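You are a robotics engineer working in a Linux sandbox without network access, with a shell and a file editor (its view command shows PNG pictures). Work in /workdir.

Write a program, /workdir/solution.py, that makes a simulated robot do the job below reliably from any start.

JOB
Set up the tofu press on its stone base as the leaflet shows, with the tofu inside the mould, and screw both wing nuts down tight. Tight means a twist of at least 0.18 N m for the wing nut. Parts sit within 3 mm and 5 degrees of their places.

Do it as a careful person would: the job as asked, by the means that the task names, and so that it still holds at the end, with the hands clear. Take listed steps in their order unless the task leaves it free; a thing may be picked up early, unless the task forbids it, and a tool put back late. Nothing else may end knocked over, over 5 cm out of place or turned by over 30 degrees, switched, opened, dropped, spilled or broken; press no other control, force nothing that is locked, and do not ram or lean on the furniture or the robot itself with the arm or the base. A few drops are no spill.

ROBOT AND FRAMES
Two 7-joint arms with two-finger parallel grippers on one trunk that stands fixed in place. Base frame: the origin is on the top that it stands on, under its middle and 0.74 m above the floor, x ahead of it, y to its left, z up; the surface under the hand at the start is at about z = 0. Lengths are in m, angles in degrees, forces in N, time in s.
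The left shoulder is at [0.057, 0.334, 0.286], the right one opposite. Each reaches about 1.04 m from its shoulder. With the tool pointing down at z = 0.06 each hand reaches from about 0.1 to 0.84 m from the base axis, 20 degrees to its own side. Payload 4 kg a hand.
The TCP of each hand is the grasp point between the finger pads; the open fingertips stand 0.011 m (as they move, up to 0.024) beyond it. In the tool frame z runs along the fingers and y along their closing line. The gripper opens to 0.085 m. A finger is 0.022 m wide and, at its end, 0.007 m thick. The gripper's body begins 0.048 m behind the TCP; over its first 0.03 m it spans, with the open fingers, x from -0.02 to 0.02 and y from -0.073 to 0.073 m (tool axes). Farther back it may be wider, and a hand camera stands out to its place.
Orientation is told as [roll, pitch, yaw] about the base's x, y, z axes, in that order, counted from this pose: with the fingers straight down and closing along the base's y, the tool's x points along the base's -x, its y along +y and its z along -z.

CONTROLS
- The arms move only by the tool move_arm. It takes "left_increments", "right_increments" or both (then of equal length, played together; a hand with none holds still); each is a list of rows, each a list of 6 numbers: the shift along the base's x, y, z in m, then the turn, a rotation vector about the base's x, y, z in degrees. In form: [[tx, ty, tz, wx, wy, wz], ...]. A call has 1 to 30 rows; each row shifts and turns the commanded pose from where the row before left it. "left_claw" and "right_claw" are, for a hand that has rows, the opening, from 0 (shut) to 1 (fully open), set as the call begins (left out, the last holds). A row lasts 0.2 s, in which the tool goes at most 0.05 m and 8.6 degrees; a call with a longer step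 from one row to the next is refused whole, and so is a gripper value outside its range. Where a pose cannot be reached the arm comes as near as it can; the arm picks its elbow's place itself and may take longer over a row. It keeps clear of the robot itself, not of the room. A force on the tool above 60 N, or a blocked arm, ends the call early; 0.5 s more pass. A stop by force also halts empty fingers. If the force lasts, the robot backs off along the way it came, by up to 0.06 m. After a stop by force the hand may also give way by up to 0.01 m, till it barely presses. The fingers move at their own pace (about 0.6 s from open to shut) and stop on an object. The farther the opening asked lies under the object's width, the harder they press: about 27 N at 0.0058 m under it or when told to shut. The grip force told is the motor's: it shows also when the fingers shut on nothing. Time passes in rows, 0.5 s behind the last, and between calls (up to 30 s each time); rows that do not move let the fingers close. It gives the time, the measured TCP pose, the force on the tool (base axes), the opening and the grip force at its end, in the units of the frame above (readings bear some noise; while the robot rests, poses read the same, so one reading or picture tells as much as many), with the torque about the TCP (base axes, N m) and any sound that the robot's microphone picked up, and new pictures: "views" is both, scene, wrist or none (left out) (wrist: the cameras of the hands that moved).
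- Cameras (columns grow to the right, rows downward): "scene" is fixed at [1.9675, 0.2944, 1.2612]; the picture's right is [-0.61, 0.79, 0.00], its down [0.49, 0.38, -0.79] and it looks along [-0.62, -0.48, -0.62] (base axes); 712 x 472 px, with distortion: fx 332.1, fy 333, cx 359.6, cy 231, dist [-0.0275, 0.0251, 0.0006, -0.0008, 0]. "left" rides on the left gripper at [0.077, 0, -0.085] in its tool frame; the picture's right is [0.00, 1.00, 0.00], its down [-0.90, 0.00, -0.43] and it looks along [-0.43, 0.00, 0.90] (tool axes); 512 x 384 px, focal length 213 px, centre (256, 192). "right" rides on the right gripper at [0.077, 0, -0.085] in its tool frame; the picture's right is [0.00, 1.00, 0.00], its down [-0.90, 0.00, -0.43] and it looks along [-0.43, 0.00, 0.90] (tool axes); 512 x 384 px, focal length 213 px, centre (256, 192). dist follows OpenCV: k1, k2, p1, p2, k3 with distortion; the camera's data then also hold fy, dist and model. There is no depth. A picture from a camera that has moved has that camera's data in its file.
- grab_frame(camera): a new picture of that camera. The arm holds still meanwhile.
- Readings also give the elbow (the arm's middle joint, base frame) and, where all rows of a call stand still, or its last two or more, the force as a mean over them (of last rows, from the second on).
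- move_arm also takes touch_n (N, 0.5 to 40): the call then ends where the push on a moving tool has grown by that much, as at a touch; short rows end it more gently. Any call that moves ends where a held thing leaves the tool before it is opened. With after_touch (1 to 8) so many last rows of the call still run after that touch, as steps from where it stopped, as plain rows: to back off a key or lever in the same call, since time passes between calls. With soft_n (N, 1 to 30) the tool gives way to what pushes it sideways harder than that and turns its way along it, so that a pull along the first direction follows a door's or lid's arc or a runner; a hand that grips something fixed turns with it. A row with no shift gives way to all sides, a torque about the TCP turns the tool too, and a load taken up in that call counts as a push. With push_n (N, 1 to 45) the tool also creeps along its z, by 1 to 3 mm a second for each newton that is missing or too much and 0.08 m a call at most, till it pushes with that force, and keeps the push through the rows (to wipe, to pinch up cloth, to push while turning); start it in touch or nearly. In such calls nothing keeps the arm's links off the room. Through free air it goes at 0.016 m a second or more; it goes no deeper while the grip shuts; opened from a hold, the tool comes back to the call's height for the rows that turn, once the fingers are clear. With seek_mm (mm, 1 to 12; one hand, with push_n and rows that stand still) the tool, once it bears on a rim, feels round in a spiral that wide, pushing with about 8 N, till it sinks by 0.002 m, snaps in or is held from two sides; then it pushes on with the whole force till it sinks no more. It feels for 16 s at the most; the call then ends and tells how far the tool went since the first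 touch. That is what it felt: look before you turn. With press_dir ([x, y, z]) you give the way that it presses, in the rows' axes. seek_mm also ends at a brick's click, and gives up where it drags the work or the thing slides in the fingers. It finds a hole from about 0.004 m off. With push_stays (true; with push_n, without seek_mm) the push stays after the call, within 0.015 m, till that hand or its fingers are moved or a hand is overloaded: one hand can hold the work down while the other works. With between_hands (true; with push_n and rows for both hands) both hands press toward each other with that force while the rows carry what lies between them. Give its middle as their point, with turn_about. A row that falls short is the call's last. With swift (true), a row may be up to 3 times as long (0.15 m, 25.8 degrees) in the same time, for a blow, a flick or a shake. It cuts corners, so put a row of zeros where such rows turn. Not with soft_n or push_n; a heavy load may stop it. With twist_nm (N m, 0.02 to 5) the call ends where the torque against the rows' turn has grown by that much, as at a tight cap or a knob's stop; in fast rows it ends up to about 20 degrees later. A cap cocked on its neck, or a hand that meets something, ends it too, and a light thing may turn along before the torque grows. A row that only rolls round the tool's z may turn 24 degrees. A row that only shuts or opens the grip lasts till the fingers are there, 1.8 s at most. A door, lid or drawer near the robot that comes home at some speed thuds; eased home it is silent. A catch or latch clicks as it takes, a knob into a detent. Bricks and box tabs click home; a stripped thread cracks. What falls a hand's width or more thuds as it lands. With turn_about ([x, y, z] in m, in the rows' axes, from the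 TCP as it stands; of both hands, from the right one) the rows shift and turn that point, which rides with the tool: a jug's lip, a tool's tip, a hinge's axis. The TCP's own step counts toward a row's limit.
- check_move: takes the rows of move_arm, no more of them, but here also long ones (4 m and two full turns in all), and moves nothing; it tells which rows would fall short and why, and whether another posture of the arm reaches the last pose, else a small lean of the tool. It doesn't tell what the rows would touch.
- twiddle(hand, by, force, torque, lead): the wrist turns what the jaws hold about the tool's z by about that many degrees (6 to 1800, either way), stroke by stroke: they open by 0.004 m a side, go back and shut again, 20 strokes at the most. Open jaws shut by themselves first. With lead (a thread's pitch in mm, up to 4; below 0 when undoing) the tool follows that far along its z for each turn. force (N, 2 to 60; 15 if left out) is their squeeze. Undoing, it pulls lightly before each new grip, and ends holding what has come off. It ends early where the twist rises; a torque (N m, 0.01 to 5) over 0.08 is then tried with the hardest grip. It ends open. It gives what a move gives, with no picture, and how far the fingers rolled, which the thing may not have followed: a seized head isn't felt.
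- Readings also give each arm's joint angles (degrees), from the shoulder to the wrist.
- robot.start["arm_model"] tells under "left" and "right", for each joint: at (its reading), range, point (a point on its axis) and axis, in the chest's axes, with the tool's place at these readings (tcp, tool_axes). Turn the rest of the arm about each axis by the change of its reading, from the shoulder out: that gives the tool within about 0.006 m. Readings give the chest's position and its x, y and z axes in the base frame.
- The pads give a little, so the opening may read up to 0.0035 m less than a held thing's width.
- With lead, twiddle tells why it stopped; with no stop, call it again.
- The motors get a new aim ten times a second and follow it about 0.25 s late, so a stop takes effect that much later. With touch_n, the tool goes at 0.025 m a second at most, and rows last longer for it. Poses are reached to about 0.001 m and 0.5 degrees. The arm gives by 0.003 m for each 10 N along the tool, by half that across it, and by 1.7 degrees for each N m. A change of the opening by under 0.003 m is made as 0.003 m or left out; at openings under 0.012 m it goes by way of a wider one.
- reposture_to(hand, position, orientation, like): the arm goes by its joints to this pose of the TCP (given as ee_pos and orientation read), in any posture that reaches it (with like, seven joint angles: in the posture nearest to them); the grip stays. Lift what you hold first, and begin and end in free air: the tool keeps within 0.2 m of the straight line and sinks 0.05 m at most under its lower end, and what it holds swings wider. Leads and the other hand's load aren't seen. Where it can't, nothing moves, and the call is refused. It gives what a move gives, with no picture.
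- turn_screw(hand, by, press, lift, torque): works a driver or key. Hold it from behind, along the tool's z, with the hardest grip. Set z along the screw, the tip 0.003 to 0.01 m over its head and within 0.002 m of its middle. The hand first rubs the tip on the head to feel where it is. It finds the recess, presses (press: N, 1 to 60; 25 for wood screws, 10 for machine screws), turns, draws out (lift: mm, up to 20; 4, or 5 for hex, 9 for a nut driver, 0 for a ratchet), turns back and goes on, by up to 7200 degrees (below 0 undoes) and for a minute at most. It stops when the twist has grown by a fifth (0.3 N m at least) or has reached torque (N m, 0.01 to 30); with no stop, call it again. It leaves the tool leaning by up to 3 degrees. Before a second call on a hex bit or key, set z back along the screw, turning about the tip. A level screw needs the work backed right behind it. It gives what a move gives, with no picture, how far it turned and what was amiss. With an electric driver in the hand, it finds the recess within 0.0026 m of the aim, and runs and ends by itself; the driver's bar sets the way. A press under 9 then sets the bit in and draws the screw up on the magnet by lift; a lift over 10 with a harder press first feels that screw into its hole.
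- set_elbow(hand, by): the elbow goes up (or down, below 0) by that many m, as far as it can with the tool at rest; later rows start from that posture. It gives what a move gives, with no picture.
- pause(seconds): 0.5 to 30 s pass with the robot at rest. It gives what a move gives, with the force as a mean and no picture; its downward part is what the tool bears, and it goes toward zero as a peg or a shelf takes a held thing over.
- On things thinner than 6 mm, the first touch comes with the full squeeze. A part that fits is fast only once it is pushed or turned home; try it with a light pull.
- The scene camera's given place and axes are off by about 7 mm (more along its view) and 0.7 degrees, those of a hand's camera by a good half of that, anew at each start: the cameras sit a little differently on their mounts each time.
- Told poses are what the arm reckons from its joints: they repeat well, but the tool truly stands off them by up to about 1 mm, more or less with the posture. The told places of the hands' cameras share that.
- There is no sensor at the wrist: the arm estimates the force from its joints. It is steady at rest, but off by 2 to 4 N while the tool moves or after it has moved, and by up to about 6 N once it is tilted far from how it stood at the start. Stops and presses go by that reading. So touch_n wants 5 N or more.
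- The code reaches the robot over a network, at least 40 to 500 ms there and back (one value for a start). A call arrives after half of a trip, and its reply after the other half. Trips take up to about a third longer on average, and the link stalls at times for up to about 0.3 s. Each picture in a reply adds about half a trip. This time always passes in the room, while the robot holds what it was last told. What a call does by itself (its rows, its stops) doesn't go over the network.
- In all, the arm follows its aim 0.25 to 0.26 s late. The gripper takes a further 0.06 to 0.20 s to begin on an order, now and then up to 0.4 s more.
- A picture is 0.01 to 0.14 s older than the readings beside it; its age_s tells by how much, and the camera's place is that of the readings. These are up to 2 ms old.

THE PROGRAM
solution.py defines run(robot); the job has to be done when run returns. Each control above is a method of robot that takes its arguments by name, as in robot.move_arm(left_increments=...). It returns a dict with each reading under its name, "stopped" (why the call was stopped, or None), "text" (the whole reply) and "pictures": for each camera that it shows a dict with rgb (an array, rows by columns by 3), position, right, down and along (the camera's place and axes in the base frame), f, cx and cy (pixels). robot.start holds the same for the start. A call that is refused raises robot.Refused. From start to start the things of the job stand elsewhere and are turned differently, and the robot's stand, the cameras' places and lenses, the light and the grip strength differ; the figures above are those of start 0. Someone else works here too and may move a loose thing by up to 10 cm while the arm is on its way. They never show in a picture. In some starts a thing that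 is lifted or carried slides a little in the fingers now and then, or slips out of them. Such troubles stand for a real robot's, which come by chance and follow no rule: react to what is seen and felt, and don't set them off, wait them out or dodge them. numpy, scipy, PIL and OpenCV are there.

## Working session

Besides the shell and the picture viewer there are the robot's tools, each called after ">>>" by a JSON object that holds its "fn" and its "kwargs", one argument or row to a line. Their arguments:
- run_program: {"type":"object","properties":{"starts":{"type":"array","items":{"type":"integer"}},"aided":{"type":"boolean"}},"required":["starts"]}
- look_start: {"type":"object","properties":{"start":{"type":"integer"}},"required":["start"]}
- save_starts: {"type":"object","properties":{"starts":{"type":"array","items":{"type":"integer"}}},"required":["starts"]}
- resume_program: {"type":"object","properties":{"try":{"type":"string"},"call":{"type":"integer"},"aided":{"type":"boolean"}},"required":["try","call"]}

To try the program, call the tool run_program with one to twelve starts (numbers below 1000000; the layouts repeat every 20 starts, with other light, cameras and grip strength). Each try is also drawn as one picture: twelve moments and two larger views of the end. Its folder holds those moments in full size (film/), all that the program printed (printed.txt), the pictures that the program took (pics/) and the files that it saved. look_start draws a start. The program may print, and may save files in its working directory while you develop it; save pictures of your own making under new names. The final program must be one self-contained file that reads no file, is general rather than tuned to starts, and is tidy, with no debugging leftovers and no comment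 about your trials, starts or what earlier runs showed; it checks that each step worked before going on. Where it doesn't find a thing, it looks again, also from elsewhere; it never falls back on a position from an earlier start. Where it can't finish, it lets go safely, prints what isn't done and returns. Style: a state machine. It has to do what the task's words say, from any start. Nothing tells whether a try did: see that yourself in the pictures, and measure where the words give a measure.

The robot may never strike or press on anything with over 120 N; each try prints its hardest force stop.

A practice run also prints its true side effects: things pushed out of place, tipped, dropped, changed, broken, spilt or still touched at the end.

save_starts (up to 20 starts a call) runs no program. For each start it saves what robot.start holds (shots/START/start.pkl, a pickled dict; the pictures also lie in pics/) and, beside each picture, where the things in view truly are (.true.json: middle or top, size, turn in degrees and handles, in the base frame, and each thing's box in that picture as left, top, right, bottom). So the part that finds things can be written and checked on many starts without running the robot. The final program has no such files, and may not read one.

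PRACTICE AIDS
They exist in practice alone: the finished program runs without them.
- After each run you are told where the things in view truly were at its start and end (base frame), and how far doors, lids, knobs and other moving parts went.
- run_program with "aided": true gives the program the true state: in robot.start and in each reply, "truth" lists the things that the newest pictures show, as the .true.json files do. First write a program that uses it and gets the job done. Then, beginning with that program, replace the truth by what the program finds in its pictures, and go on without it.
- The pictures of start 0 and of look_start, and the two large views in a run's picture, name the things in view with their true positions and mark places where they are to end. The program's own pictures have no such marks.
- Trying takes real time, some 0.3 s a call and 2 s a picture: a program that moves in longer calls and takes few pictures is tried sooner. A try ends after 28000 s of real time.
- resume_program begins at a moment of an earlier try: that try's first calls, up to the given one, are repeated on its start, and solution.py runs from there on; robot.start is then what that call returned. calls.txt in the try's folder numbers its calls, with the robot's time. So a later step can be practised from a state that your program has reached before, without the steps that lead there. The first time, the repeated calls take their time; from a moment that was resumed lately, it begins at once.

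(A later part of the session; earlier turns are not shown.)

```bash
cd /workdir && cat src/i_job.py
```

```text
# ---------------------------------------------------------------- the job, as a state machine

class Job:
    """Each state is a method that does one thing, checks it, and returns the next state."""

    PATIENCE, STROKES = 8, 18
    SIDES = {"right": ["drain board", "tofu", "pressing board", "block", "wing nut"],
             "left": ["crossbar", "long board", "long board", "short board", "short board", "wing nut"]}

    def __init__(self, robot):
        self.robot = robot
        self.bench = Bench()
        self.arms = right, left = [Pilot(robot, name, self.bench) for name in ("right", "left")]
        right.partner, left.partner = left, right
        self.arm = left
        self.uncalibrated = list(self.arms)
        self.todo = list(ORDER)
        self.part = None
        self.moves = []
        self.side_error = self.trouble = None
        self.troubles = self.surveys = self.attempts = self.shifts = self.strokes = 0

    def run(self):
        state = self.next_part
        while state:
            try:
                note(state.__name__, self.todo[:1])
                state = state()
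            except (Trouble, ValueError, self.robot.Refused) as trouble:
                print(f"{self.todo[0]}: {trouble}")
                if isinstance(trouble, ValueError): note("Error", __import__("traceback").format_exc()[-900:])  #DBG
                self.troubles += 1
                self.trouble = trouble
                state = self.recover if self.troubles <= self.PATIENCE + 3 else self.finish

    @property
    def move(self):
        return self.moves[0]

    @property
    def goal(self):
        return self.bench.base.pose @ self.move.goal

    def use(self, arm):
        arm.partner.park()
        self.arm = arm

    def overview(self):
        """Pictures of the table on the side of the arm, from other places each time."""
        arm, views = self.arm, []
        nudge = np.array([(0, 0), (0, 0), (0.05, -0.06), (-0.02, 0.06), (0.04, 0.03)][self.surveys % 5])
        self.surveys += 1
        for spot, yaw in (((0.52, 0.28), 35), ((0.44, 0.20), 90), ((0.44, 0.28), 140)):
            x, y = spot + nudge
            arm.travel(viewing_pose(np.array([x, y * arm.side, 0]), yaw * arm.side, 18, 0.44), FULL_OPENING)
            views.append(arm.look())
        return views

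    # ------------------------------------------------------------ states: finding things

    def get_bearings(self):
        """Finds the base and the things on one side, and learns how that side's camera sits on its hand."""
        bench, arm = self.bench, self.uncalibrated[0]
        self.use(arm)
        views = self.overview()
        finds = [find for view in views
                 for find in Bench().detect([view], "base", rest_poses("base", (0.52, 0), 0), 0.2, 2)]
        share, base = max(finds, key=lambda find: find[0], default=(0, None))
        note("base", share)
        if share < 0.5:
            raise Trouble("the stone base was not found")
        bench.press = [base]
        self.calibrate()
        self.uncalibrated.pop(0)
        for kind, poses, reach in (("leaflet", [flat_pose(0.2, 0, 0, yaw) for yaw in range(70, 111, 2)], 0.16),
                                   ("tray", rest_poses("tray", (0.48, 0.29 * arm.side), 0), 0.2)):
            if kind == "tray" or all(thing.kind != kind for thing in bench.furnishings):
                finds = bench.detect(views, kind, poses, reach, 6)
                note(kind, [round(f[0], 2) for f in finds], finds[0][1].centre * 1000 if finds else "")
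                bench.furnishings += [thing for share, thing in finds[:1] if share > 0.45]
        self.take_stock(views)
        edge = max([0.2] + [thing.centre[1] * arm.side + 0.075 for thing in bench.loose]
                   + [thing.centre[1] * arm.side + 0.16 for thing in bench.furnishings])
        bench.keep_out += [Thing("surroundings", pose((0.4, (edge + 0.2) * arm.side, 0)))]
        bench.keep_out += [Thing(stand, levelled(part.pose, TRAY_FLOOR * MM) @ pose(x * MM * X))
                           for part in bench.loose if arm.name == "left" for stand, x in STANDS.get(part.kind, [])]
        return self.next_part

    def calibrate(self):
        """Looks at the base from all round, and finds the camera mount with which the pictures agree."""
        arm, base = self.arm, self.bench.base
        views = arm.look_at(base.pose[:3, 3] + 0.05 * Z, 0.30, ((-100, 25), (-35, 15), (35, 40), (100, 5), (60, 15)))
        for view in views:
            poses = [levelled(base.pose, 0) @ flat_pose(0, 0, 0, swing) for swing in (-2, 0, 2)]
            view.error[:3] = base.pose[:3, 3] - search([view], base.shape, poses, 0.03)[0][:3, 3]
        body = Body([base], (30, 30, 0.7), (0.05, 0.05, 10), expected=levelled(base.pose, 0))
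        fit(views, [body], [], reaches=(7, 6, 5, 4, 3, 3), view_play=(6, 0.5))
        fit(views, [body], [], reaches=(3, 3, 2, 2, 2, 2), calibrate=arm)
        note("cal", [round(support([view], base, []), 2) for view in views], twist_between(CAMERA, arm.mount) * 1000)
        if len(views) < 3 or min(support([view], base, []) for view in views) < 0.5:
            arm.mount = CAMERA
            raise Trouble(f"the pictures of the {arm.name} camera do not agree")
        arm.outline_margin = 1.5 * MM
        arm.grey = np.median(np.vstack([view.sample(view.project(apply(base.pose, base.shape.core[:16]))[0])
                                        for view in views]), axis=0)

    def take_stock(self, views, wanted=()):
        """Finds the loose parts that are still to be fitted on this arm's side."""
        bench, side = self.bench, self.arm.side
        bench.loose = [part for part in bench.loose if part.pose[1, 3] * side < 0]
        for kind in self.SIDES[self.arm.name] + list(wanted):
            if sum(part.kind == kind for part in bench.loose) < self.todo.count(kind):
                poses = rest_poses(kind, (0.46, 0.27 * side), (13 if kind == "crossbar" else 3) * MM)
                finds = bench.detect(views, kind, poses, 0.27)
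                note(kind, [round(f[0], 2) for f in finds], finds[0][1].centre * 1000 if finds else "")
                bench.loose += [part for share, part in finds[:1] if share > 0.42]

    def next_part(self):
        if not self.todo or self.troubles > self.PATIENCE:
            return self.finish
        if self.uncalibrated:
            return self.get_bearings
        known = [part for part in self.bench.loose if part.kind == self.todo[0]]
        if not known:
            return self.look_around
        self.part = max(known, key=lambda part: (part is self.part, part.pose[1, 3] * self.arm.side > 0))
        self.use(self.arms[int(self.part.pose[1, 3] > 0)])
        return self.examine

    def look_around(self):
        """Searches both sides of the table for the next part."""
        kind = self.todo[0]
        for arm in sorted(self.arms, key=lambda arm: (kind not in self.SIDES[arm.name], arm is not self.arm)):
            self.use(arm)
            views = self.overview()
            self.take_stock(views, [kind])
            if any(part.kind == kind for part in self.bench.loose):
                return self.next_part
            if self.bench.find_stray(views, kind, (0.47, 0.22 * arm.side), 0.28):
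                return self.next_part
        raise Trouble("it is nowhere to be seen")

    def look_nearby(self):
        """Searches around the spot where the part last was."""
        spot = self.part.centre * (1, 1, 0)
        self.bench.loose.remove(self.part)
        self.use(self.arms[int(spot[1] > 0)])
        views = self.arm.look_at(spot + 0.02 * Z, 0.32, ((65, 22), (0, 10), (-65, 22)))
        self.part = self.bench.find_stray(views, self.part.kind, spot, 0.14)
        for view in views:
            record(view, self.bench.things)
        return self.next_part

    def examine(self):
        """Takes a close look at the part from two sides."""
        part, bench = self.part, self.bench
        views = self.arm.look_at(part.centre, 0.14 + 0.6 * part.shape.radius, ((50, 22), (-50, 22)))
        poses = [pose(part.pose[:3, 3], turn(Z, swing) @ part.pose[:3, :3]) for swing in (0, -3, 3, -7, 7)]
        if part.kind == "wing nut":
            lowest = apply(part.pose, part.shape.corners)[:, 2].min()
            poses += rest_poses(part.kind, part.centre, lowest if lowest > 0.018 else bench.ground(part.centre))
        before, part.pose = part.pose, search(views, part.shape, poses, 0.035, known=bench.others(part))[0]
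        spread = 8 if part.kind == "wing nut" else 2
        fit(views, [Body([part], (5, 5, 4), (spread, spread, 5))], bench.things, reaches=(5, 4, 4, 3, 2, 2))
        share = support(views, part, bench.things)
        note("examine", share, part.centre * 1000, part.pose[2, :3], TRUTH(views[-1], part))
        for view in views:
            record(view, bench.things)
        if share > borne_out(part.kind) and looks_right(views, part, bench.things):
            return self.return_to_nut if self.is_on_stud() else self.plan
        part.pose = before
        raise Lost("it is not where it was seen")

    # ------------------------------------------------------------ states: fitting a part

    def plan(self):
        """Chooses how to take the part to its seat: with one hand, or else from one hand to the other."""
        near, far = self.arm, self.arm.partner
        planners = [near.fit_alone, far.fit_alone, near.fit_with_partner, far.fit_with_partner]
        for planner in planners + [near.move_aside] * (self.shifts < 4):
            moves = planner(self.part)
            if moves:
                note("plan", [(m.arm.name, m.purpose, m.grip.cost, round(m.arm.slack(m.goal @ m.grip.hand)), np.int32(m.goal[:3, 3] * 1000).tolist()) for m in moves])
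                self.moves = [move._replace(goal=inverse(self.bench.base.pose) @ move.goal) for move in moves]
                self.use(self.move.arm)
                return self.pick
        if self.part.failed_grips and self.part.kind != "wing nut":
            self.part.failed_grips = []
            return self.plan
        return self.nudge

    def nudge(self):
        """Pushes a part that lies too near to something into the open."""
        self.shifts += 1
        if self.shifts > 6:
            raise Trouble("no grip is free")
        arm = self.arm
        start, end = arm.shove(self.part)
        arm.travel(shifted(start, 0.04 * Z), 0)
        if not arm.feel(start):
            arm.feel(end, touch=7)
            self.part.pose = shifted(self.part.pose, twist_between(start, arm.pose)[:3] * (0.7, 0.7, 0))
            arm.go(shifted(arm.pose, -4 * MM * unit(end[:3, 3] - start[:3, 3])))
        arm.go(shifted(arm.pose, 0.05 * Z), stride=0.015)
        self.part.failed_grips = []
        return self.examine

    def close_in(self, arm, grip, outward):
        """From 0.06 m off in the direction outward, looks at the part once more, goes to it and grips it."""
        part, giver = self.part, arm.partner
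        scene = self.bench.things + [giver.body]
        arm.travel(shifted(part.pose @ grip.hand, 0.06 * outward), grip.opening)
        view = arm.look()
        if giver.load:
            find_in_hand([view], part, giver.pose, scene)
        else:
            fit([view], [Body([part], (2, 2, 0.5), (0.3, 0.3, 2))], scene, view_play=RIGID)
        share = support([view], part, scene)
        record(view, scene)
        if share < borne_out(part.kind) - (0.2 if giver.load else 0.05):
            raise Trouble("it is no longer where it was seen")
        goal = part.pose @ grip.hand
        part.failed_grips.append(grip)
        arm.go(shifted(goal, 0.035 * outward), stride=0.015)
        for distance in (4 * MM, 0):
            if arm.feel(shifted(goal, distance * outward)) and gap(arm.pose, goal)[0] > 2.5 * MM:
                raise Trouble("the fingers met something")
        arm.set_opening(grip.width - TOFU_SQUEEZE if part.kind == "tofu" else 0)
        note("pick", share, twist_between(goal, arm.pose)[:3] * 1000, arm.opening, arm.squeeze, arm.force, TRUTH(view, part))
        if not self.is_gripping(arm, grip):
            raise Trouble("the fingers did not close on it")
        part.failed_grips = []
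        view = arm.look()
        record(view, scene)
        astray = twist_between(np.eye(4), inverse(view.hand) @ goal) * (1, 0, 1, 0, 1, 0)
        arm.load, arm.hold = part, twisted(np.eye(4), astray) @ inverse(grip.hand)
        self.attempts = 0

    def pick(self):
        outward = way_out(self.part.pose @ self.move.grip.hand)
        self.close_in(self.arm, self.move.grip, outward)
        self.arm.go(shifted(self.arm.pose, 0.02 * outward), stride=0.006)
        return self.carry

    def is_gripping(self, arm, grip):
        if self.part.kind == "tofu":
            return arm.squeeze > 0.8 and arm.opening < grip.width
        return abs(arm.opening - grip.width) < 4.5

    def follow_load(self):
        """Checks that the part is still in the fingers, and notes where the hand has brought it."""
        self.part.pose = self.arm.pose @ self.arm.hold
        if not self.is_gripping(self.arm, self.move.grip):
            raise Trouble("it slipped out of the fingers")

    def hand_for(self, height):
        """The hand's pose that brings the part so many mm above its goal."""
        return shifted(self.goal, height * MM * Z) @ inverse(self.arm.hold)

    def carry(self):
        height = {FIT: FITS[self.part.kind].gates[0] + 24, PUT_DOWN: 24, PASS_ON: 0}[self.move.purpose]
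        self.follow_load()
        self.arm.travel(self.hand_for(height))
        self.follow_load()
        if self.move.purpose == FIT:
            self.arm.partner.watch_over(self.arm.pose, self.hand_for(0))
            self.side_error = None
        return {FIT: self.lower, PUT_DOWN: self.put_down, PASS_ON: self.take_over}[self.move.purpose]

    def take_over(self):
        """The other hand grips the part that is held out to it, and the first lets go."""
        giver, (taker, grip, _, _) = self.arm, self.moves[1]
        self.close_in(taker, grip, -(self.part.pose @ grip.hand)[:3, 2])
        giver.set_opening(self.moves.pop(0).grip.opening)
        giver.load, self.arm = None, taker
        giver.draw_back(0.07)
        giver.park()
        return self.carry

    def watch(self):
        """Measures, from above and from the side, how the part sits in the hand and where the press is."""
        part, bench, arm = self.part, self.bench, self.arm
        views = top, side = arm.look(), arm.partner.look()
        self.follow_load()
        if part.kind == "tofu":
            part.shape = model_tofu(round(arm.opening))
        scene = bench.things + [arm.body]
        if self.side_error is None:
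            bench.press_body().move(np.r_[likely_shift(top, bench.press, scene), 0, 0, 0])
            side.error[:3] = -likely_shift(side, bench.press, scene)
            fit(views, [bench.press_body()], scene, (4, 3, 3, 2), (RIGID, LOOSE))
        else:
            side.error = self.side_error
        if not bench.shows_press(views, scene):
            record(side, scene)
            record(top, scene)
            raise Displaced("the press is no longer where it was seen")
        slid = find_in_hand(views, part, top.hand, scene)
        fit(views, [Body([part], 1, (1.5, 2, 2), axes=top.hand[:3, :3]), bench.press_body()], scene, (3, 2, 2),
            (RIGID, LOOSE))
        self.side_error = side.error
        change = twist_between(arm.hold, inverse(top.hand) @ part.pose)
        arm.hold = twisted(arm.hold, change * (1 if slid else 0.6))
        part.pose = top.hand @ arm.hold
        error = twist_between(self.move.goal, inverse(bench.base.pose) @ part.pose)
        note("  watch", np.array([support([view], thing, scene) for thing in (part, bench.base) for view in views]), "chg", np.r_[change[:3] * 1000, np.degrees(change[3:])].round(1), "err", np.r_[error[:3] * 1000, np.degrees(error[3:])].round(1), "F", round(arm.force[2]), TRUTH(top, part))
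        for view in views:
            record(view, scene)
        return misfit(part, self.goal)

    def lower(self):
        """Steers the part down by sight, in small steps wherever it is about to enter a close fit."""
        arm, (gates, play), stop = self.arm, FITS[self.part.kind], self.move.grip.stop
        aside, height = self.watch()
        hovers = 0
        while height > stop + 0.5:
            gate = max([gate for gate in gates if gate < height + 0.5], default=-9)
            lined_up = aside < play * (0.55 + 0.05 * hovers)
            if height - gate > 10:
                goal = self.hand_for(max(gate + 7, stop - 1.5))
            elif height - gate > 3.2 or (height > gate and not lined_up):
                goal = self.hand_for(max(height - 2.7, gate + 1.5))
                goal = twisted(goal, twist_between(goal, arm.pose) * (0.35, 0.35, 0, 0.35, 0.35, 0.35))
                hovers += height - gate < 3.2
            else:
                goal = shifted(arm.pose, min(gate - 2.5 - height, -2.5) * MM * Z)
            touched = arm.feel(goal, touch=5 + 2 * self.attempts * (height < gates[-1] - 3))
            aside, height = self.watch()
            if touched and height > stop + 2:
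                note("BLOCKED", height)
                return self.try_again
            if touched:
                break
        return self.start_thread if self.part.kind == "wing nut" else self.release

    def try_again(self):
        self.attempts += 1
        if self.attempts > 5:
            raise Trouble("it does not go home")
        self.arm.go(shifted(self.arm.pose, 8 * MM * Z), stride=0.004)
        return self.lower

    def put_down(self):
        self.shifts += 1
        self.arm.feel(self.hand_for(-2), touch=5)
        self.part.pose = self.arm.pose @ self.arm.hold
        return self.release

    def start_thread(self):
        """Turns the nut onto its thread as far as the wrist goes, and lets go of it."""
        arm, nut = self.arm, self.part
        arm.partner.park()
        arm.turn_about_z(-STROKE_END - arm.wrist_strain(arm.pose), TIGHT + 0.1, about=nut.pose[:3, 3] - arm.pose[:3, 3])
        nut.pose = flat_pose(*self.goal[:3, 3], heading((arm.pose @ arm.hold)[:3, 0]))
        arm.set_opening(NUT_SPAN + 12)
        arm.load = None
        self.strokes = 0
        view = arm.look()
        fit([view], [Body([nut], (0.7, 0.7, 2), (1, 1, 8))], self.bench.things, view_play=RIGID)
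        note("on stud", support([view], nut, self.bench.things), (nut.pose[:3, 3] - self.goal[:3, 3]) * 1000, TRUTH(view, nut))
        record(view, self.bench.things)
        if support([view], nut, self.bench.things) < borne_out(nut.kind) - 0.12:
            raise Trouble("it does not stay on the stud")
        nut.pose = flat_pose(*self.goal[:3, 3], heading(nut.pose[:3, 0]))
        return self.screw

    def is_on_stud(self):
        """Whether the part is a nut that sits on a stud, and has not been turned there in vain."""
        seen = inverse(self.bench.base.pose) @ self.part.pose
        x, y, z = seen[:3, 3] / MM
        return (self.part.kind == "wing nut" and seen[2, 2] > 0.96 and np.hypot(abs(x) - STUD_X, y) < 25
                and -8 < z - BAR_TOP < (10 if self.strokes <= self.STROKES else 5))

    def return_to_nut(self):
        above = shifted(levelled(self.part.pose, BAR_TOP * MM), 0.065 * Z)
        self.arm.travel(pose(above[:3, 3], hand_rotation(self.arm.easy_yaw(above))), NUT_SPAN + 12)
        self.moves = [Move(self.arm, grips("wing nut")[0], None, FIT)]
        self.strokes = 0
        return self.screw

    def screw(self):
        """Half a turn: the half-open fingers come in behind the wings and push them round like a fork."""
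        arm, nut = self.arm, self.part
        self.strokes += 1
        if self.strokes > self.STROKES:
            raise Trouble("it does not get tight")
        place = pose((*nut.pose[:2, 3], (BAR_TOP + 6 + finger_reach(FORK)) * MM))
        easy = arm.easy_yaw(place)
        meeting = wrap(heading(nut.pose[:3, 0]) + 90 + FORK_ANGLE - easy - 25, 180) + 25
        arm.go(place @ pose(rotation=hand_rotation(easy + meeting + 25)), swing=8)
        arm.set_opening(FORK)
        if abs(arm.opening - FORK) > 4:
            raise Trouble("the fingers do not get in between its wings")
        tight = self.push_round()
        yaw = split_yaw(arm.pose[:3, :3])[0]
        nut.pose = flat_pose(*nut.pose[:2, 3], BAR_TOP * MM, yaw - FORK_ANGLE - 90)
        note("stroke", self.strokes, yaw - FORK_ANGLE - 90, arm.force, arm.moment[2], arm.opening)
        arm.go(place @ pose(rotation=hand_rotation(yaw + 25)))
        arm.set_opening(NUT_SPAN + 12)
        if not tight:
            return self.screw
        self.moves = [self.move._replace(goal=inverse(self.bench.base.pose) @ nut.pose)]
        return self.release

    def push_round(self):
        """Turns to the stroke's end, in small steps while the nut resists. Returns whether it read as tight twice."""
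        arm, slow_steps, proofs = self.arm, 0, 0
        for _ in range(120):
            rest = STROKE_END + arm.wrist_strain(arm.pose)
            if proofs == 2 or rest < 3:
                break
            if not slow_steps:
                slow_steps = 12 * arm.turn_about_z(-rest, TIGHT + 0.05)
                continue
            arm.play([[0, 0, 0, 0, 0, -2.0], [0.0] * 6, [0.0] * 6])
            note("twists", arm.moment[2], arm.squeeze)
            proofs += arm.moment[2] >= TIGHT and arm.squeeze >= PRYING
            slow_steps = 12 if arm.squeeze > PRYING / 2 else slow_steps - 1
        return proofs == 2

    def release(self):
        arm = self.arm
        arm.set_opening(min(self.move.grip.opening, self.move.grip.width + 7))
        arm.load = None
        self.part.shape = model(self.part.kind)
        arm.go(shifted(arm.pose, 0.055 * Z), stride=0.01)
        arm.partner.park()
        return self.inspect if self.move.purpose == FIT else self.next_part

    def inspect(self):
        """Checks from two sides that the part sits where it should."""
        part, bench, seat = self.part, self.bench, self.move.goal
        views = self.arm.look_at(part.centre, 0.15 + 0.6 * part.shape.radius, ((-45, 22), (45, 22)))
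        Body(bench.press + [part], 1, 1).move(np.r_[likely_shift(views[0], bench.press, bench.things), 0, 0, 0])
        fit(views, [Body([part], 3, 3), bench.press_body()], bench.things)
        error = twist_between(seat, inverse(bench.base.pose) @ part.pose)
        note("INSPECT", part.kind, support(views, part, bench.things), error[:3] * 1000, np.degrees(error[3:]), TRUTH(views[-1], part))
        aside, height = misfit(part, bench.base.pose @ seat)
        for view in views:
            record(view, bench.things)
        if not bench.shows_press(views, bench.things):
            raise Displaced("the press is no longer where it was seen")
        if support(views, part, bench.things) < borne_out(part.kind) - 0.1 or aside > 2.5 or not -4.5 < height < 2.5:
            raise Trouble("it does not sit in its place")
        seen = inverse(bench.base.pose) @ part.pose
        part.pose = bench.base.pose @ levelled(seen, seat[2, 3])
        fit(views, [Body([part], (2, 2, 0.1), (0.05, 0.05, 2)), bench.press_body()], bench.things, reaches=(2, 2, 2))
        bench.loose.remove(part)
        bench.press.append(part)
        self.todo.pop(0)
        self.part, self.moves = None, []
        self.troubles = self.shifts = 0
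        return self.next_part

    # ------------------------------------------------------------ states: trouble, and the end

    def recover(self):
        """Frees the empty hands, and chooses how to go on."""
        lost = isinstance(self.trouble, Lost)
        for arm in (self.arm.partner, self.arm):
            used = [move.grip for move in self.moves if move.arm is arm]
            if arm.load:
                self.part.pose = arm.pose @ arm.hold
                if not self.is_gripping(arm, used[0]):
                    arm.load, lost = None, True
                    self.part.shape = model(self.part.kind)
            if not arm.load and arm.opening < FULL_OPENING - 2:
                arm.set_opening(max([arm.opening] + [grip.opening for grip in used]))
                with suppress(Trouble):
                    arm.draw_back()
        if isinstance(self.trouble, Displaced):
            return self.find_press
        if self.arm.load:
            return self.start_over
        return self.look_nearby if lost and self.troubles <= self.PATIENCE else self.next_part

    def start_over(self):
        """With the part still in the hand: brings it to its goal once more, or else puts it down."""
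        arm = self.arm
        arm.partner.park()
        with suppress(Trouble):
            arm.go(shifted(arm.pose, 0.02 * Z), stride=0.005)
        self.attempts += 3
        self.follow_load()
        if self.attempts > 5 or self.troubles > self.PATIENCE:
            place = arm.spare_place(self.part, self.move.grip)
            if place is not None:
                self.moves = [self.move._replace(goal=inverse(self.bench.base.pose) @ place, purpose=PUT_DOWN)]
        return self.carry

    def find_press(self):
        """Looks for the press with a free hand, while the other keeps out of the way."""
        holder, seeker = self.arm, self.arm.partner
        seeker.park()
        holder.travel(holder.parking)
        views = seeker.look_at(self.bench.base.centre, 0.33, ((50, 20), (-50, 20)))
        if not self.bench.follow_press(views):
            raise Displaced("the press was not found")
        seeker.park()
        return self.carry if holder.load else self.next_part

    def finish(self):
        """Lets go of what a hand may still hold, takes both hands out of the way, and reports."""
        for arm in (self.arm, self.arm.partner):
            for step in [arm.let_go] * bool(arm.load) + [arm.park]:
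                with suppress(Trouble, ValueError, self.robot.Refused):
                    step()
        print(f"Not done: {', '.join(self.todo)}." if self.todo else "The press is set up and both nuts are tight.")


def run(robot):
    Job(robot).run()
```

```bash
cd /workdir && cat src/h_pilot.py src/g_parts.py
```

```text
# ---------------------------------------------------------------- choosing grips and ways

FIT, PUT_DOWN, PASS_ON = "fit", "put down", "pass on"
Move = namedtuple("Move", "arm grip goal purpose")
OVER_ALL_PARTS, OVER_ALL_THINGS = 0.085, 0.36


def hands_apart(give, take):
    """Whether one hand can come to its grip on a part, and the other leave its own, without their touching."""
    giver, taker = hand_model(give.opening), hand_model(take.opening)
    high = pose(Z)
    return all(clearance(taker, high @ take.hand @ pose(-a * Z), [Thing("hand", high @ give.hand @ pose(-b * Z), giver)])
               > 3 * MM for a, b in ((0, 0), (0.02, 0), (0, 0.02)))


class Pilot(Arm):
    """An arm that knows the table. It finds grips and ways such that its joints are at ease and nothing is hit."""

    def __init__(self, robot, name, bench):
        super().__init__(robot, name)
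        self.bench = bench
        self.partner = None
        self.load = self.hold = None
        self.parking = pose((0.40, 0.46 * self.side, 0.30), hand_rotation(90 * self.side))

    @property
    def body(self):
        return Thing("hand", self.pose, hand_model(round(self.opening)))

    def is_clear(self, place, opening, margin):
        """Whether the hand at a pose, and its load, stay margin mm off all else."""
        movers = [(hand_model(round(opening)), place)] + ([(self.load.shape, place @ self.hold)] if self.load else [])
        return all(self.bench.is_free(*mover, margin, self.load, [self.partner.body]) for mover in movers)

    def ways(self, goal, opening):
        """Waypoints up from here, across at the lowest clear height and down to goal: straight, or by an easy spot."""
        lowest = max(self.pose[2, 3], goal[2, 3])
        if np.linalg.norm(goal[:2, 3] - self.pose[:2, 3]) > 0.03:
            below = apply(self.pose @ self.hold, self.load.shape.corners)[:, 2].min() if self.load else np.inf
            lowest = max(lowest, OVER_ALL_PARTS + max(self.pose[2, 3] - below, 0.025))
        spot = pose((0.54, 0.3 * self.side, 0), self.pose[:3, :3])
        yaw = self.easy_yaw(spot) + (self.wrist_strain(self.pose) + self.wrist_strain(goal)) / 2
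        for detour in ([], [spot], [pose(spot[:3, 3], hand_rotation(yaw))]):
            for height in np.arange(lowest, 0.5, 0.02):
                level = [shifted(place, Z * (height - place[2, 3])) for place in (self.pose, *detour, goal)]
                if all(self.is_clear(place, opening, 15) for place in self.route(level[1:], 0.025, 15, level[0])):
                    yield [*level, goal]
                    break

    def try_travel(self, goal, opening):
        """Goes to goal if there is a way that the arm can take. Returns whether there was."""
        for waypoints in self.ways(goal, opening or self.opening):
            if self.can_reach(waypoints):
                self.go(*waypoints, opening=opening, stride=0.02 if self.load else 0.035)
                return True
        return False

    def travel(self, goal, opening=None):
        remedies = [self.untangle, self.rise]
        while not self.try_travel(goal, opening):
            if not remedies:
                raise Trouble(f"the {self.name} arm finds no way to its goal")
            remedies.pop()()

    def rise(self):
        """Goes up above all things as far as it can, and turns the fingers down on the way."""
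        note("RISE", self.name, self.joints)
        top = pose((*self.pose[:2, 3], OVER_ALL_THINGS), hand_rotation(split_yaw(self.pose[:3, :3])[0]))
        clear = shifted(self.pose, min(OVER_ALL_THINGS - self.pose[2, 3], 0.08) * Z)
        self.play(rows_through(self.route([clear, top], 0.025)))

    def untangle(self):
        """Goes by the joints to the posture that has the most room to move."""
        note("UNTANGLE", self.name, self.joints)
        self.rise()
        for _ in range(4 if self.pose[2, 3] > OVER_ALL_THINGS - 0.1 else 0):
            with suppress(self.robot.Refused):
                return self.change_posture(shifted(self.parking, 0.08 * Z), [-20 * self.side, 9, 0, 90, 0, 80, 110])

    def let_go(self):
        """Sets its load down on whatever is below."""
        height = apply(self.pose @ self.hold, self.load.shape.corners)[:, 2].min()
        self.feel(shifted(self.pose, -height * Z), touch=5)
        self.set_opening(self.opening + 9)
        self.load = None
        self.draw_back()

    def draw_back(self, distance=0.055):
        self.go(self.pose @ pose(-distance * Z), stride=0.01)

    def park(self):
        if np.linalg.norm(self.pose[:2, 3] - self.parking[:2, 3]) > 0.01:
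            self.travel(self.parking, FULL_OPENING)
        if self.is_tangled:
            self.untangle()

    def watch_over(self, high, low):
        """Goes where it has the best side view of the load that the partner's hand is to lower from high to low."""
        part, worker = self.partner.load, self.partner.body.shape
        hands = [Thing("hand", place, worker) for place in (high, twisted(high, twist_between(high, low) / 2), low)]
        points = apply(hands[1].pose @ self.partner.hold, part.shape.points[::1 + len(part.shape.points) // 100])
        target, options = points.mean(0), []
        for yaw, slant, roll, distance in product(range(0, 360, 20), (48, 62), (0, 90, -90), (0.2, 0.25, 0.3, 0.36)):
            place = viewing_pose(target, yaw, slant, distance, roll, 12)
            wrists = [apply(hand, -self.HAND * Z)[1] for hand in (place, high)]
            if (wrists[0] - wrists[1]) * self.side > 0.17 and min(self.slack(place), self.slack(shifted(place, 0.1 * Z))) > 20:
                eye = apply(place, CAMERA[:3, 3])
                hidden = np.any([blocked(cover.shape.solids, *(apply(inverse(cover.pose), p) for p in (eye, points)), 0)
                                 for cover in [hands[1]] + self.bench.press], axis=0)
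                options.append(((1 - hidden.mean()) * (abs(unit(eye - target) @ high[:3, 1]) + 0.2) / distance, place))
        for _, place in sorted(options, key=lambda option: -option[0]):
            if all(self.bench.is_free(hand_model(FULL_OPENING), shifted(place, rise * Z), 24, part, hands)
                   for rise in (0, 0.05, 0.1, 0.15)) and self.try_travel(place, FULL_OPENING):
                note("spot", np.int32(place[:3, 3] * 1000), place[:3, 2], _)
                break

    def look_at(self, target, distance, angles):
        """Pictures of a target, each from about a (turn from the easiest yaw, slant) that the hand can take."""
        views = []
        for swing, slant in angles:
            yaw = self.easy_yaw(pose(target)) - self.side * swing
            options = (viewing_pose(target, yaw + dy, slant + ds, distance + dd)
                       for dd in (0, 0.04, 0.08) for dy in (0, 25, -25, 50, -50) for ds in (0, 12, 24, -12))
            for place in options:
                if self.slack(place) > 10 and self.is_clear(place, FULL_OPENING, 17) and self.try_travel(place, FULL_OPENING):
                    views.append(self.look())
                    break
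        if not views:
            raise Trouble(f"the {self.name} hand finds no place to look from")
        return views

    def strain(self, hand, lift=0):
        """A cost for the joints of lowering the hand to a pose by lift mm; infinite if they cannot."""
        slack = min(self.slack(shifted(hand, rise * MM * Z)) for rise in (0, lift))
        return 100 / slack if slack > 4 else np.inf

    def has_room(self, part, grip, place, lift, stop):
        hand = place @ grip.hand
        return all(self.bench.is_free(hand_model(grip.opening), shifted(hand, rise * MM * way_out(hand)), 0.8, part)
                   for rise in np.linspace(stop, lift, 4))

    def free_grips(self, part, places, lift):
        """For each grip that can lower the part to one of the places: (cost, grip, the best such place)."""
        found = []
        for grip in grips(part.kind):
            if any(grip is failed for failed in part.failed_grips):
                continue
            hands = [(place @ grip.hand, place) for place in places if (place @ grip.hand)[2, 2] < -0.65]
            costs = [(self.strain(hand, lift) + gap(part.pose, place)[1] / 90
                      + 20 * max(hand[1, 2] * self.side, 0) * (place is not part.pose), place) for hand, place in hands]
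            for cost, place in sorted(costs, key=lambda option: option[0])[:6]:
                if cost < np.inf and self.has_room(part, grip, place, lift, 0 if place is part.pose else grip.stop):
                    found.append((cost + grip.cost / 2, grip, place))
                    break
        return found

    def pairs(self, part, taker, goals, lift):
        """Grips of this arm on the part as it lies, each with a grip and a goal of the taker's, best first."""
        both = product(self.free_grips(part, [part.pose], 45), taker.free_grips(part, goals, lift))
        return [(give, take, goal) for (_, give, _), (_, take, goal) in sorted(both, key=lambda p: p[0][0] + p[1][0])]

    def fitting_goals(self, kind):
        """The seats that this arm may aim at, and from how high. Of two studs it leaves its partner the easier."""
        goals = [self.bench.base.pose @ seat for seat in seats(self.bench, kind)]
        if kind == "wing nut":
            studs = np.array([goal[:3, 3] for goal in goals])
            reaches = np.maximum(np.linalg.norm(studs - self.shoulder, axis=1),
                                 np.linalg.norm(studs[::-1] - self.partner.shoulder, axis=1))
            goals = [goal for goal, reach in zip(goals, reaches) if reach < reaches.min() + 0.01]
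        return goals, FITS[kind].gates[0] + 30

    def fit_alone(self, part):
        for give, take, goal in self.pairs(part, self, *self.fitting_goals(part.kind)):
            if give is take:
                return [Move(self, give, goal, FIT)]
        return None

    def fit_with_partner(self, part):
        """This arm lifts the part and holds it out to the other, which takes it by a side that suits its seat."""
        for give, take, goal in self.pairs(part, self.partner, *self.fitting_goals(part.kind))[:400]:
            if abs(give.hand[:3, 2] @ take.hand[:3, 2]) < 0.6 and hands_apart(give, take):
                meeting = self.meeting(part, give, take)
                if meeting is not None:
                    return [Move(self, give, meeting, PASS_ON), Move(self.partner, take, goal, FIT)]
        return None

    def move_aside(self, part):
        """Lifts a part by any grip that is free, to put it down where there is room for a better one."""
        for _, grip, _ in sorted(self.free_grips(part, [part.pose], 45), key=lambda option: option[0])[:3]:
            place = self.spare_place(part, grip)
            if place is not None:
                return [Move(self, grip, place, PUT_DOWN)]
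        return None

    def meeting(self, part, give, take):
        """A low pose of the part beside the press at which both hands, leaning apart, have it at ease."""
        down, across = (unit(take.hand[:3, 2] + sign * give.hand[:3, 2]) for sign in (1, -1))
        own_axes = np.c_[across, np.cross(down, across), down]
        axes = np.c_[self.side * Y, self.side * X, -Z]
        options = []
        for swing, lean, pitch, x, y, z in product(range(-60, 61, 20), (-20, 0, 20), (0, 25), (0.44, 0.52, 0.6),
                                                   (0.1, 0.18, 0.26), (0.11, 0.17, 0.24)):
            rotation = turn(Z, swing) @ turn(Y, pitch) @ turn(X, lean) @ axes @ own_axes.T
            place = pose((x, y * self.side, z) - rotation @ part.shape.centre, rotation)
            cost = self.strain(place @ give.hand, 30) + max(self.partner.strain(place @ take.hand @ pose(-back * Z), 30)
                                                           for back in (0, 0.06))
            options.append((cost + 25 * z - 12 * y, place))
        for cost, place in sorted(options, key=lambda option: option[0]):
            movers = [(hand_model(grip.opening), place @ grip.hand @ pose(-back * Z))
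                      for grip in (give, take) for back in (0, 0.06)] + [(part.shape, place)]
            if cost < np.inf and all(self.bench.is_free(*mover, 25, part) for mover in movers):
                return place
        return None

    def spare_place(self, part, grip):
        """A pose with room round it, in both arms' reach if may be, where the part can rest on its lowest face."""
        upward = part.pose[2, :3]
        face = np.sign(upward) * (np.abs(upward) == np.abs(upward).max())
        rest = Rotation.align_vectors([Z], [part.pose[:3, :3] @ face])[0].as_matrix() @ part.pose[:3, :3]
        room, options = self.bench.elbow_room(part), []
        for x, y, swing in product(np.arange(0.36, 0.66, 0.02), np.arange(0.08, 0.46, 0.02), range(-90, 91, 15)):
            spot = x, y * self.side
            place = resting(part.kind, turn(Z, swing) @ rest, spot, self.bench.ground(spot))
            gap_all_round = min(room(apply(place, part.shape.points[::5])), 0.025)
            if gap_all_round > 0.006 and np.linalg.norm(part.centre[:2] - spot) > 0.03:
                far = max(np.linalg.norm(spot - self.partner.shoulder[:2]) - 0.62, 0)
                cost = self.strain(place @ grip.hand, 60) + 100 * far - 300 * gap_all_round + abs(swing) / 200
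                options.append((cost, place))
        for cost, place in sorted(options, key=lambda option: option[0]):
            if (cost < np.inf and self.bench.is_free(part.shape, shifted(place, 3 * MM * Z), 2, part)
                    and self.has_room(part, grip, place, 45, grip.stop)):
                return place
        return None

    def shove(self, part):
        """Start and end for the shut fingers to push a part some 0.035 m along the ground, to where it has room."""
        points, room, options = apply(part.pose, part.shape.points), self.bench.elbow_room(part), []
        for azimuth, height in product(range(0, 360, 15), (4, 10.5)):
            ahead, left, _ = turn(Z, azimuth).T
            gaps = [room(points + way * ahead) for way in (0.01, 0.02, 0.035)]
            middle = np.r_[part.centre[:2], points[:, 2].min() + (height + finger_reach(0)) * MM]
            yaw = self.easy_yaw(pose(middle))
            rotation = hand_rotation(yaw + wrap(azimuth + 90 - yaw, 180))
            behind = ((points - middle) @ ahead)[np.abs((points - middle) @ left) < 0.013].min()
            ends = [pose(middle + (behind + way) * ahead, rotation) for way in (-0.018, 0.006, 0.03)]
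            if all(self.slack(end) > 8 and self.bench.is_free(hand_model(0), end, 1.5, part) for end in ends):
                options.append((sum(gaps) - height * MM / 10, ends[::2]))
        if not options:
            raise Trouble("no grip is free")
        return max(options, key=lambda option: option[0])[1]


# ---------------------------------------------------------------- how each part is gripped and where it goes

ORDER = ["drain board", "tofu", "long board", "long board", "short board", "short board",
         "pressing board", "block", "crossbar", "wing nut", "wing nut"]

# gates: the heights above its seat at which a part enters a close fit; play: its sideways room there (mm).
Fit = namedtuple("Fit", "gates play")
FITS = {"drain board": Fit((6,), 1.5), "tofu": Fit((1,), 1.5), "long board": Fit((20, 12, 8), 1.0),
        "short board": Fit((60, 30), 0.7), "pressing board": Fit((16,), 1.3), "block": Fit((27,), 1.0),
        "crossbar": Fit((32,), 0.6), "wing nut": Fit((11,), 0.6)}

# hand: the hand's pose in the part's frame; width: between the pads (mm); opening: with which they come and go;
# stop: how far above its seat the part is let go, where the fingers reach below it.
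Grip = namedtuple("Grip", "hand width opening cost stop")
TOFU_SQUEEZE = 6.5

# Fingers this far apart (mm) meet a nut's wings this many degrees short of their line; a stroke's end for the wrist.
FORK, FORK_ANGLE, STROKE_END = 28, 43, 100
# A nut counts as tight at this twist (N m), far above what is asked, with its wings prying at the fingers so hard (N).
TIGHT, PRYING = 0.45, 10


def way_out(hand):
    """The steepest direction in which the pads can slide off what is between them."""
    return unit(Z - hand[:3, 1] * hand[2, 1])


def top_grips(tips, width, leans, yaws=(0, 180), frame=np.eye(3), cost=0, room=9, stop=0):
    """Grips from above (in a turned frame), best lean first, whose lowest corner is as deep as tips (mm)."""
    found = []
    for (rank, lean), yaw in product(enumerate(leans), yaws):
        rotation = frame @ hand_rotation(yaw, lean)
        middle = tips + frame[:, 2] * 11 * np.sin(np.radians(abs(lean))) - rotation[:, 2] * finger_reach(width)
        found.append(Grip(pose(middle * MM, rotation), width, round(width + room), cost + rank, stop))
    return found


def nut_grips():
    """From above by the wing tips, to screw it on; along its axis when it lies; by the tips when it rests on them."""
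    found = top_grips((0, 0, 8), NUT_SPAN, (0,), (90, 270))
    for side in SIGNS:
        for cost, (roll, depth) in enumerate(((0, 6), (0, 4), (NUT_ROLL, 6.5), (-NUT_ROLL, 6.5))):
            frame = turn(Z, roll) @ turn(X, -90 * side)
            found += top_grips(frame @ (0, 0, -depth) + (0, 0, 9.7), 19.4, (0,), frame=frame, cost=2 * cost)
        frame = turn(X, -NUT_PITCH * side)
        floor = (model("wing nut").corners @ frame[:, 2]).min() / MM
        found += top_grips(16.5 * Z + frame[:, 2] * (floor + 1.6 - 16.5 * frame[2, 2]), NUT_SPAN, (0,), (90, 270), frame, 9)
    return found


def side_grips(kind):
    """Grips on a part's box, from all sides and at all places along them, for when it lies awkwardly."""
    shape = model(kind)
    solids = shape.solids[:1] if kind == "pressing board" else shape.solids
    corners = np.vstack([solid.corners for solid in solids]) / MM
    middle, size = (corners.max(0) + corners.min(0)) / 2, np.ptp(corners, axis=0)
    found = []
    for (across, up), sign in product(permutations(np.eye(3), 2), SIGNS):
        frame = np.c_[np.cross(across, up * sign), across, up * sign]
        length, width, height = size @ np.abs(frame)
        for offset in np.linspace(-1, 1, 1 + 2 * int(length / 32)) * max(length / 2 - 14, 0) * (length >= 32):
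            tips = middle + frame @ (offset, 0, max(1.5 - height / 2, height / 2 - (26 if kind == "tofu" else 14)))
            if width < 70:
                found += top_grips(tips, width, (0,), frame=frame, cost=8 + abs(offset) / 8, room=7)
    return found


@cache
def grips(kind):
    if kind == "wing nut":
        return nut_grips()
    if kind == "block":
        frames = [turn(Z, yaw) @ LYING for yaw in range(0, 360, 20)]
        return usual_grips(kind) + [grip for frame in frames
                                    for grip in top_grips(frame @ (0, 0, -8) + 18 * Z, 36, (0,), frame=frame, cost=8)]
    return usual_grips(kind) + side_grips(kind)


def usual_grips(kind):
    all_round = range(0, 360, 30)
    if kind == "drain board":
        return [grip for side in SIGNS for offset, depth in ((0, 12.5), (0, 18), (25, 12.5), (-25, 12.5))
                for grip in top_grips((offset, 46.85 * side, depth), 13.7, (0, 10, -10), room=6,
                                      cost=depth - 12.5 + abs(offset) / 4)]
    if kind == "tofu":
        return top_grips((0, 0, 8), 52, (10, 20, 0, -15))
    if kind == "long board":
        return top_grips((0, 0, 46.5), 10, (5, 12, -5, -12))
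    if kind == "short board":
        return top_grips((0, 0, 46), 10, (5, 12, -5, -12, 18, -18))
    if kind == "pressing board":
        return top_grips((0, 0, 19), 15, (0, 10, -10, 20, -20), all_round)
    if kind == "block":
        return top_grips((0, 0, 12), 42, (0, 10, -10, 20, -20), all_round)
    return top_grips((0, 0, -4), 28, (10, 0), stop=4.5)


def seats(bench, kind):
    """The poses, in the base's frame, at which a part may end, judged by the parts that sit there already."""
    def on(below, x, y, z):
        return levelled(below, below[2, 3]) @ pose((x * MM, y * MM, z * MM))

    def middle(poses):
        return np.mean([place[:3, 3] for place in poses], axis=0)

    if kind == "drain board":
        places = [on(np.eye(4), 0, 0, RECESS_FLOOR)]
    elif kind == "tofu":
        places = [on(*bench.seated("drain board"), 0, 0, SLAT_TOP)]
    elif kind == "long board":
        places = [on(*bench.seated("drain board"), 0, 34 * side, PLATE_TOP) for side in SIGNS]
        for first in bench.seated(kind):
            taken, free = sorted(places, key=lambda place: gap(place, first)[0])
            places = [shifted(free, np.clip(first[:3, 3] - taken[:3, 3], -0.5 * MM, 0.5 * MM) * (1, 1, 0))]
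    elif kind == "short board":
        places = []
        for end in SIGNS:
            a, b = (apply(board, (0.055 * end * np.sign(board[0, 0]), 0, 0)) for board in bench.seated("long board"))
            across = 90 + np.clip(wrap(heading(b - a) - 90, 180), -0.7, 0.7)
            places.append(flat_pose(*(a + b) / 2, across))
        places = [place for place in places if all(gap(place, other)[0] > 0.02 for other in bench.seated(kind))]
    elif kind == "pressing board":
        sides, ends = bench.seated("long board"), bench.seated("short board")
        yaw = np.mean([wrap(heading(side[:3, 0]), 180) for side in sides])
        places = [flat_pose(middle(ends)[0], middle(sides)[1], bench.seated("tofu")[0][2, 3] + 36 * MM, yaw)]
    elif kind == "block":
        places = [on(*bench.seated("pressing board"), 0, 0, 10) @ flat_pose(0, 0, 0, yaw) for yaw in (0, 60, 120)]
    elif kind == "crossbar":
        places = [flat_pose(0, 0, max(bench.seated("block")[0][2, 3] + 36 * MM, SHOULDER * MM))]
    else:
        places = [flat_pose(STUD_X * MM * end, 0, (STUD_TOP - FITS[kind].gates[0]) * MM, yaw)
                  for end in SIGNS for yaw in range(0, 180, 20)
                  if all(nut[0, 3] * end < 0 for nut in bench.seated(kind))]
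    return [place @ flat_pose(0, 0, 0, yaw) for place in places for yaw in (0, 180)]


def misfit(part, goal):
    """How far the part's underside lies beside the goal's at its worst point, and how far above it at most (mm)."""
    heights = part.shape.corners @ goal[2, :3]
    corners = part.shape.corners[heights < heights.min() + MM]
    if part.kind in ("block", "wing nut"):
        corners = np.zeros((1, 3))
    error = (apply(part.pose, corners) - apply(goal, corners)) / MM
    return np.linalg.norm(error[:, :2], axis=1).max(), error[:, 2].max()
```

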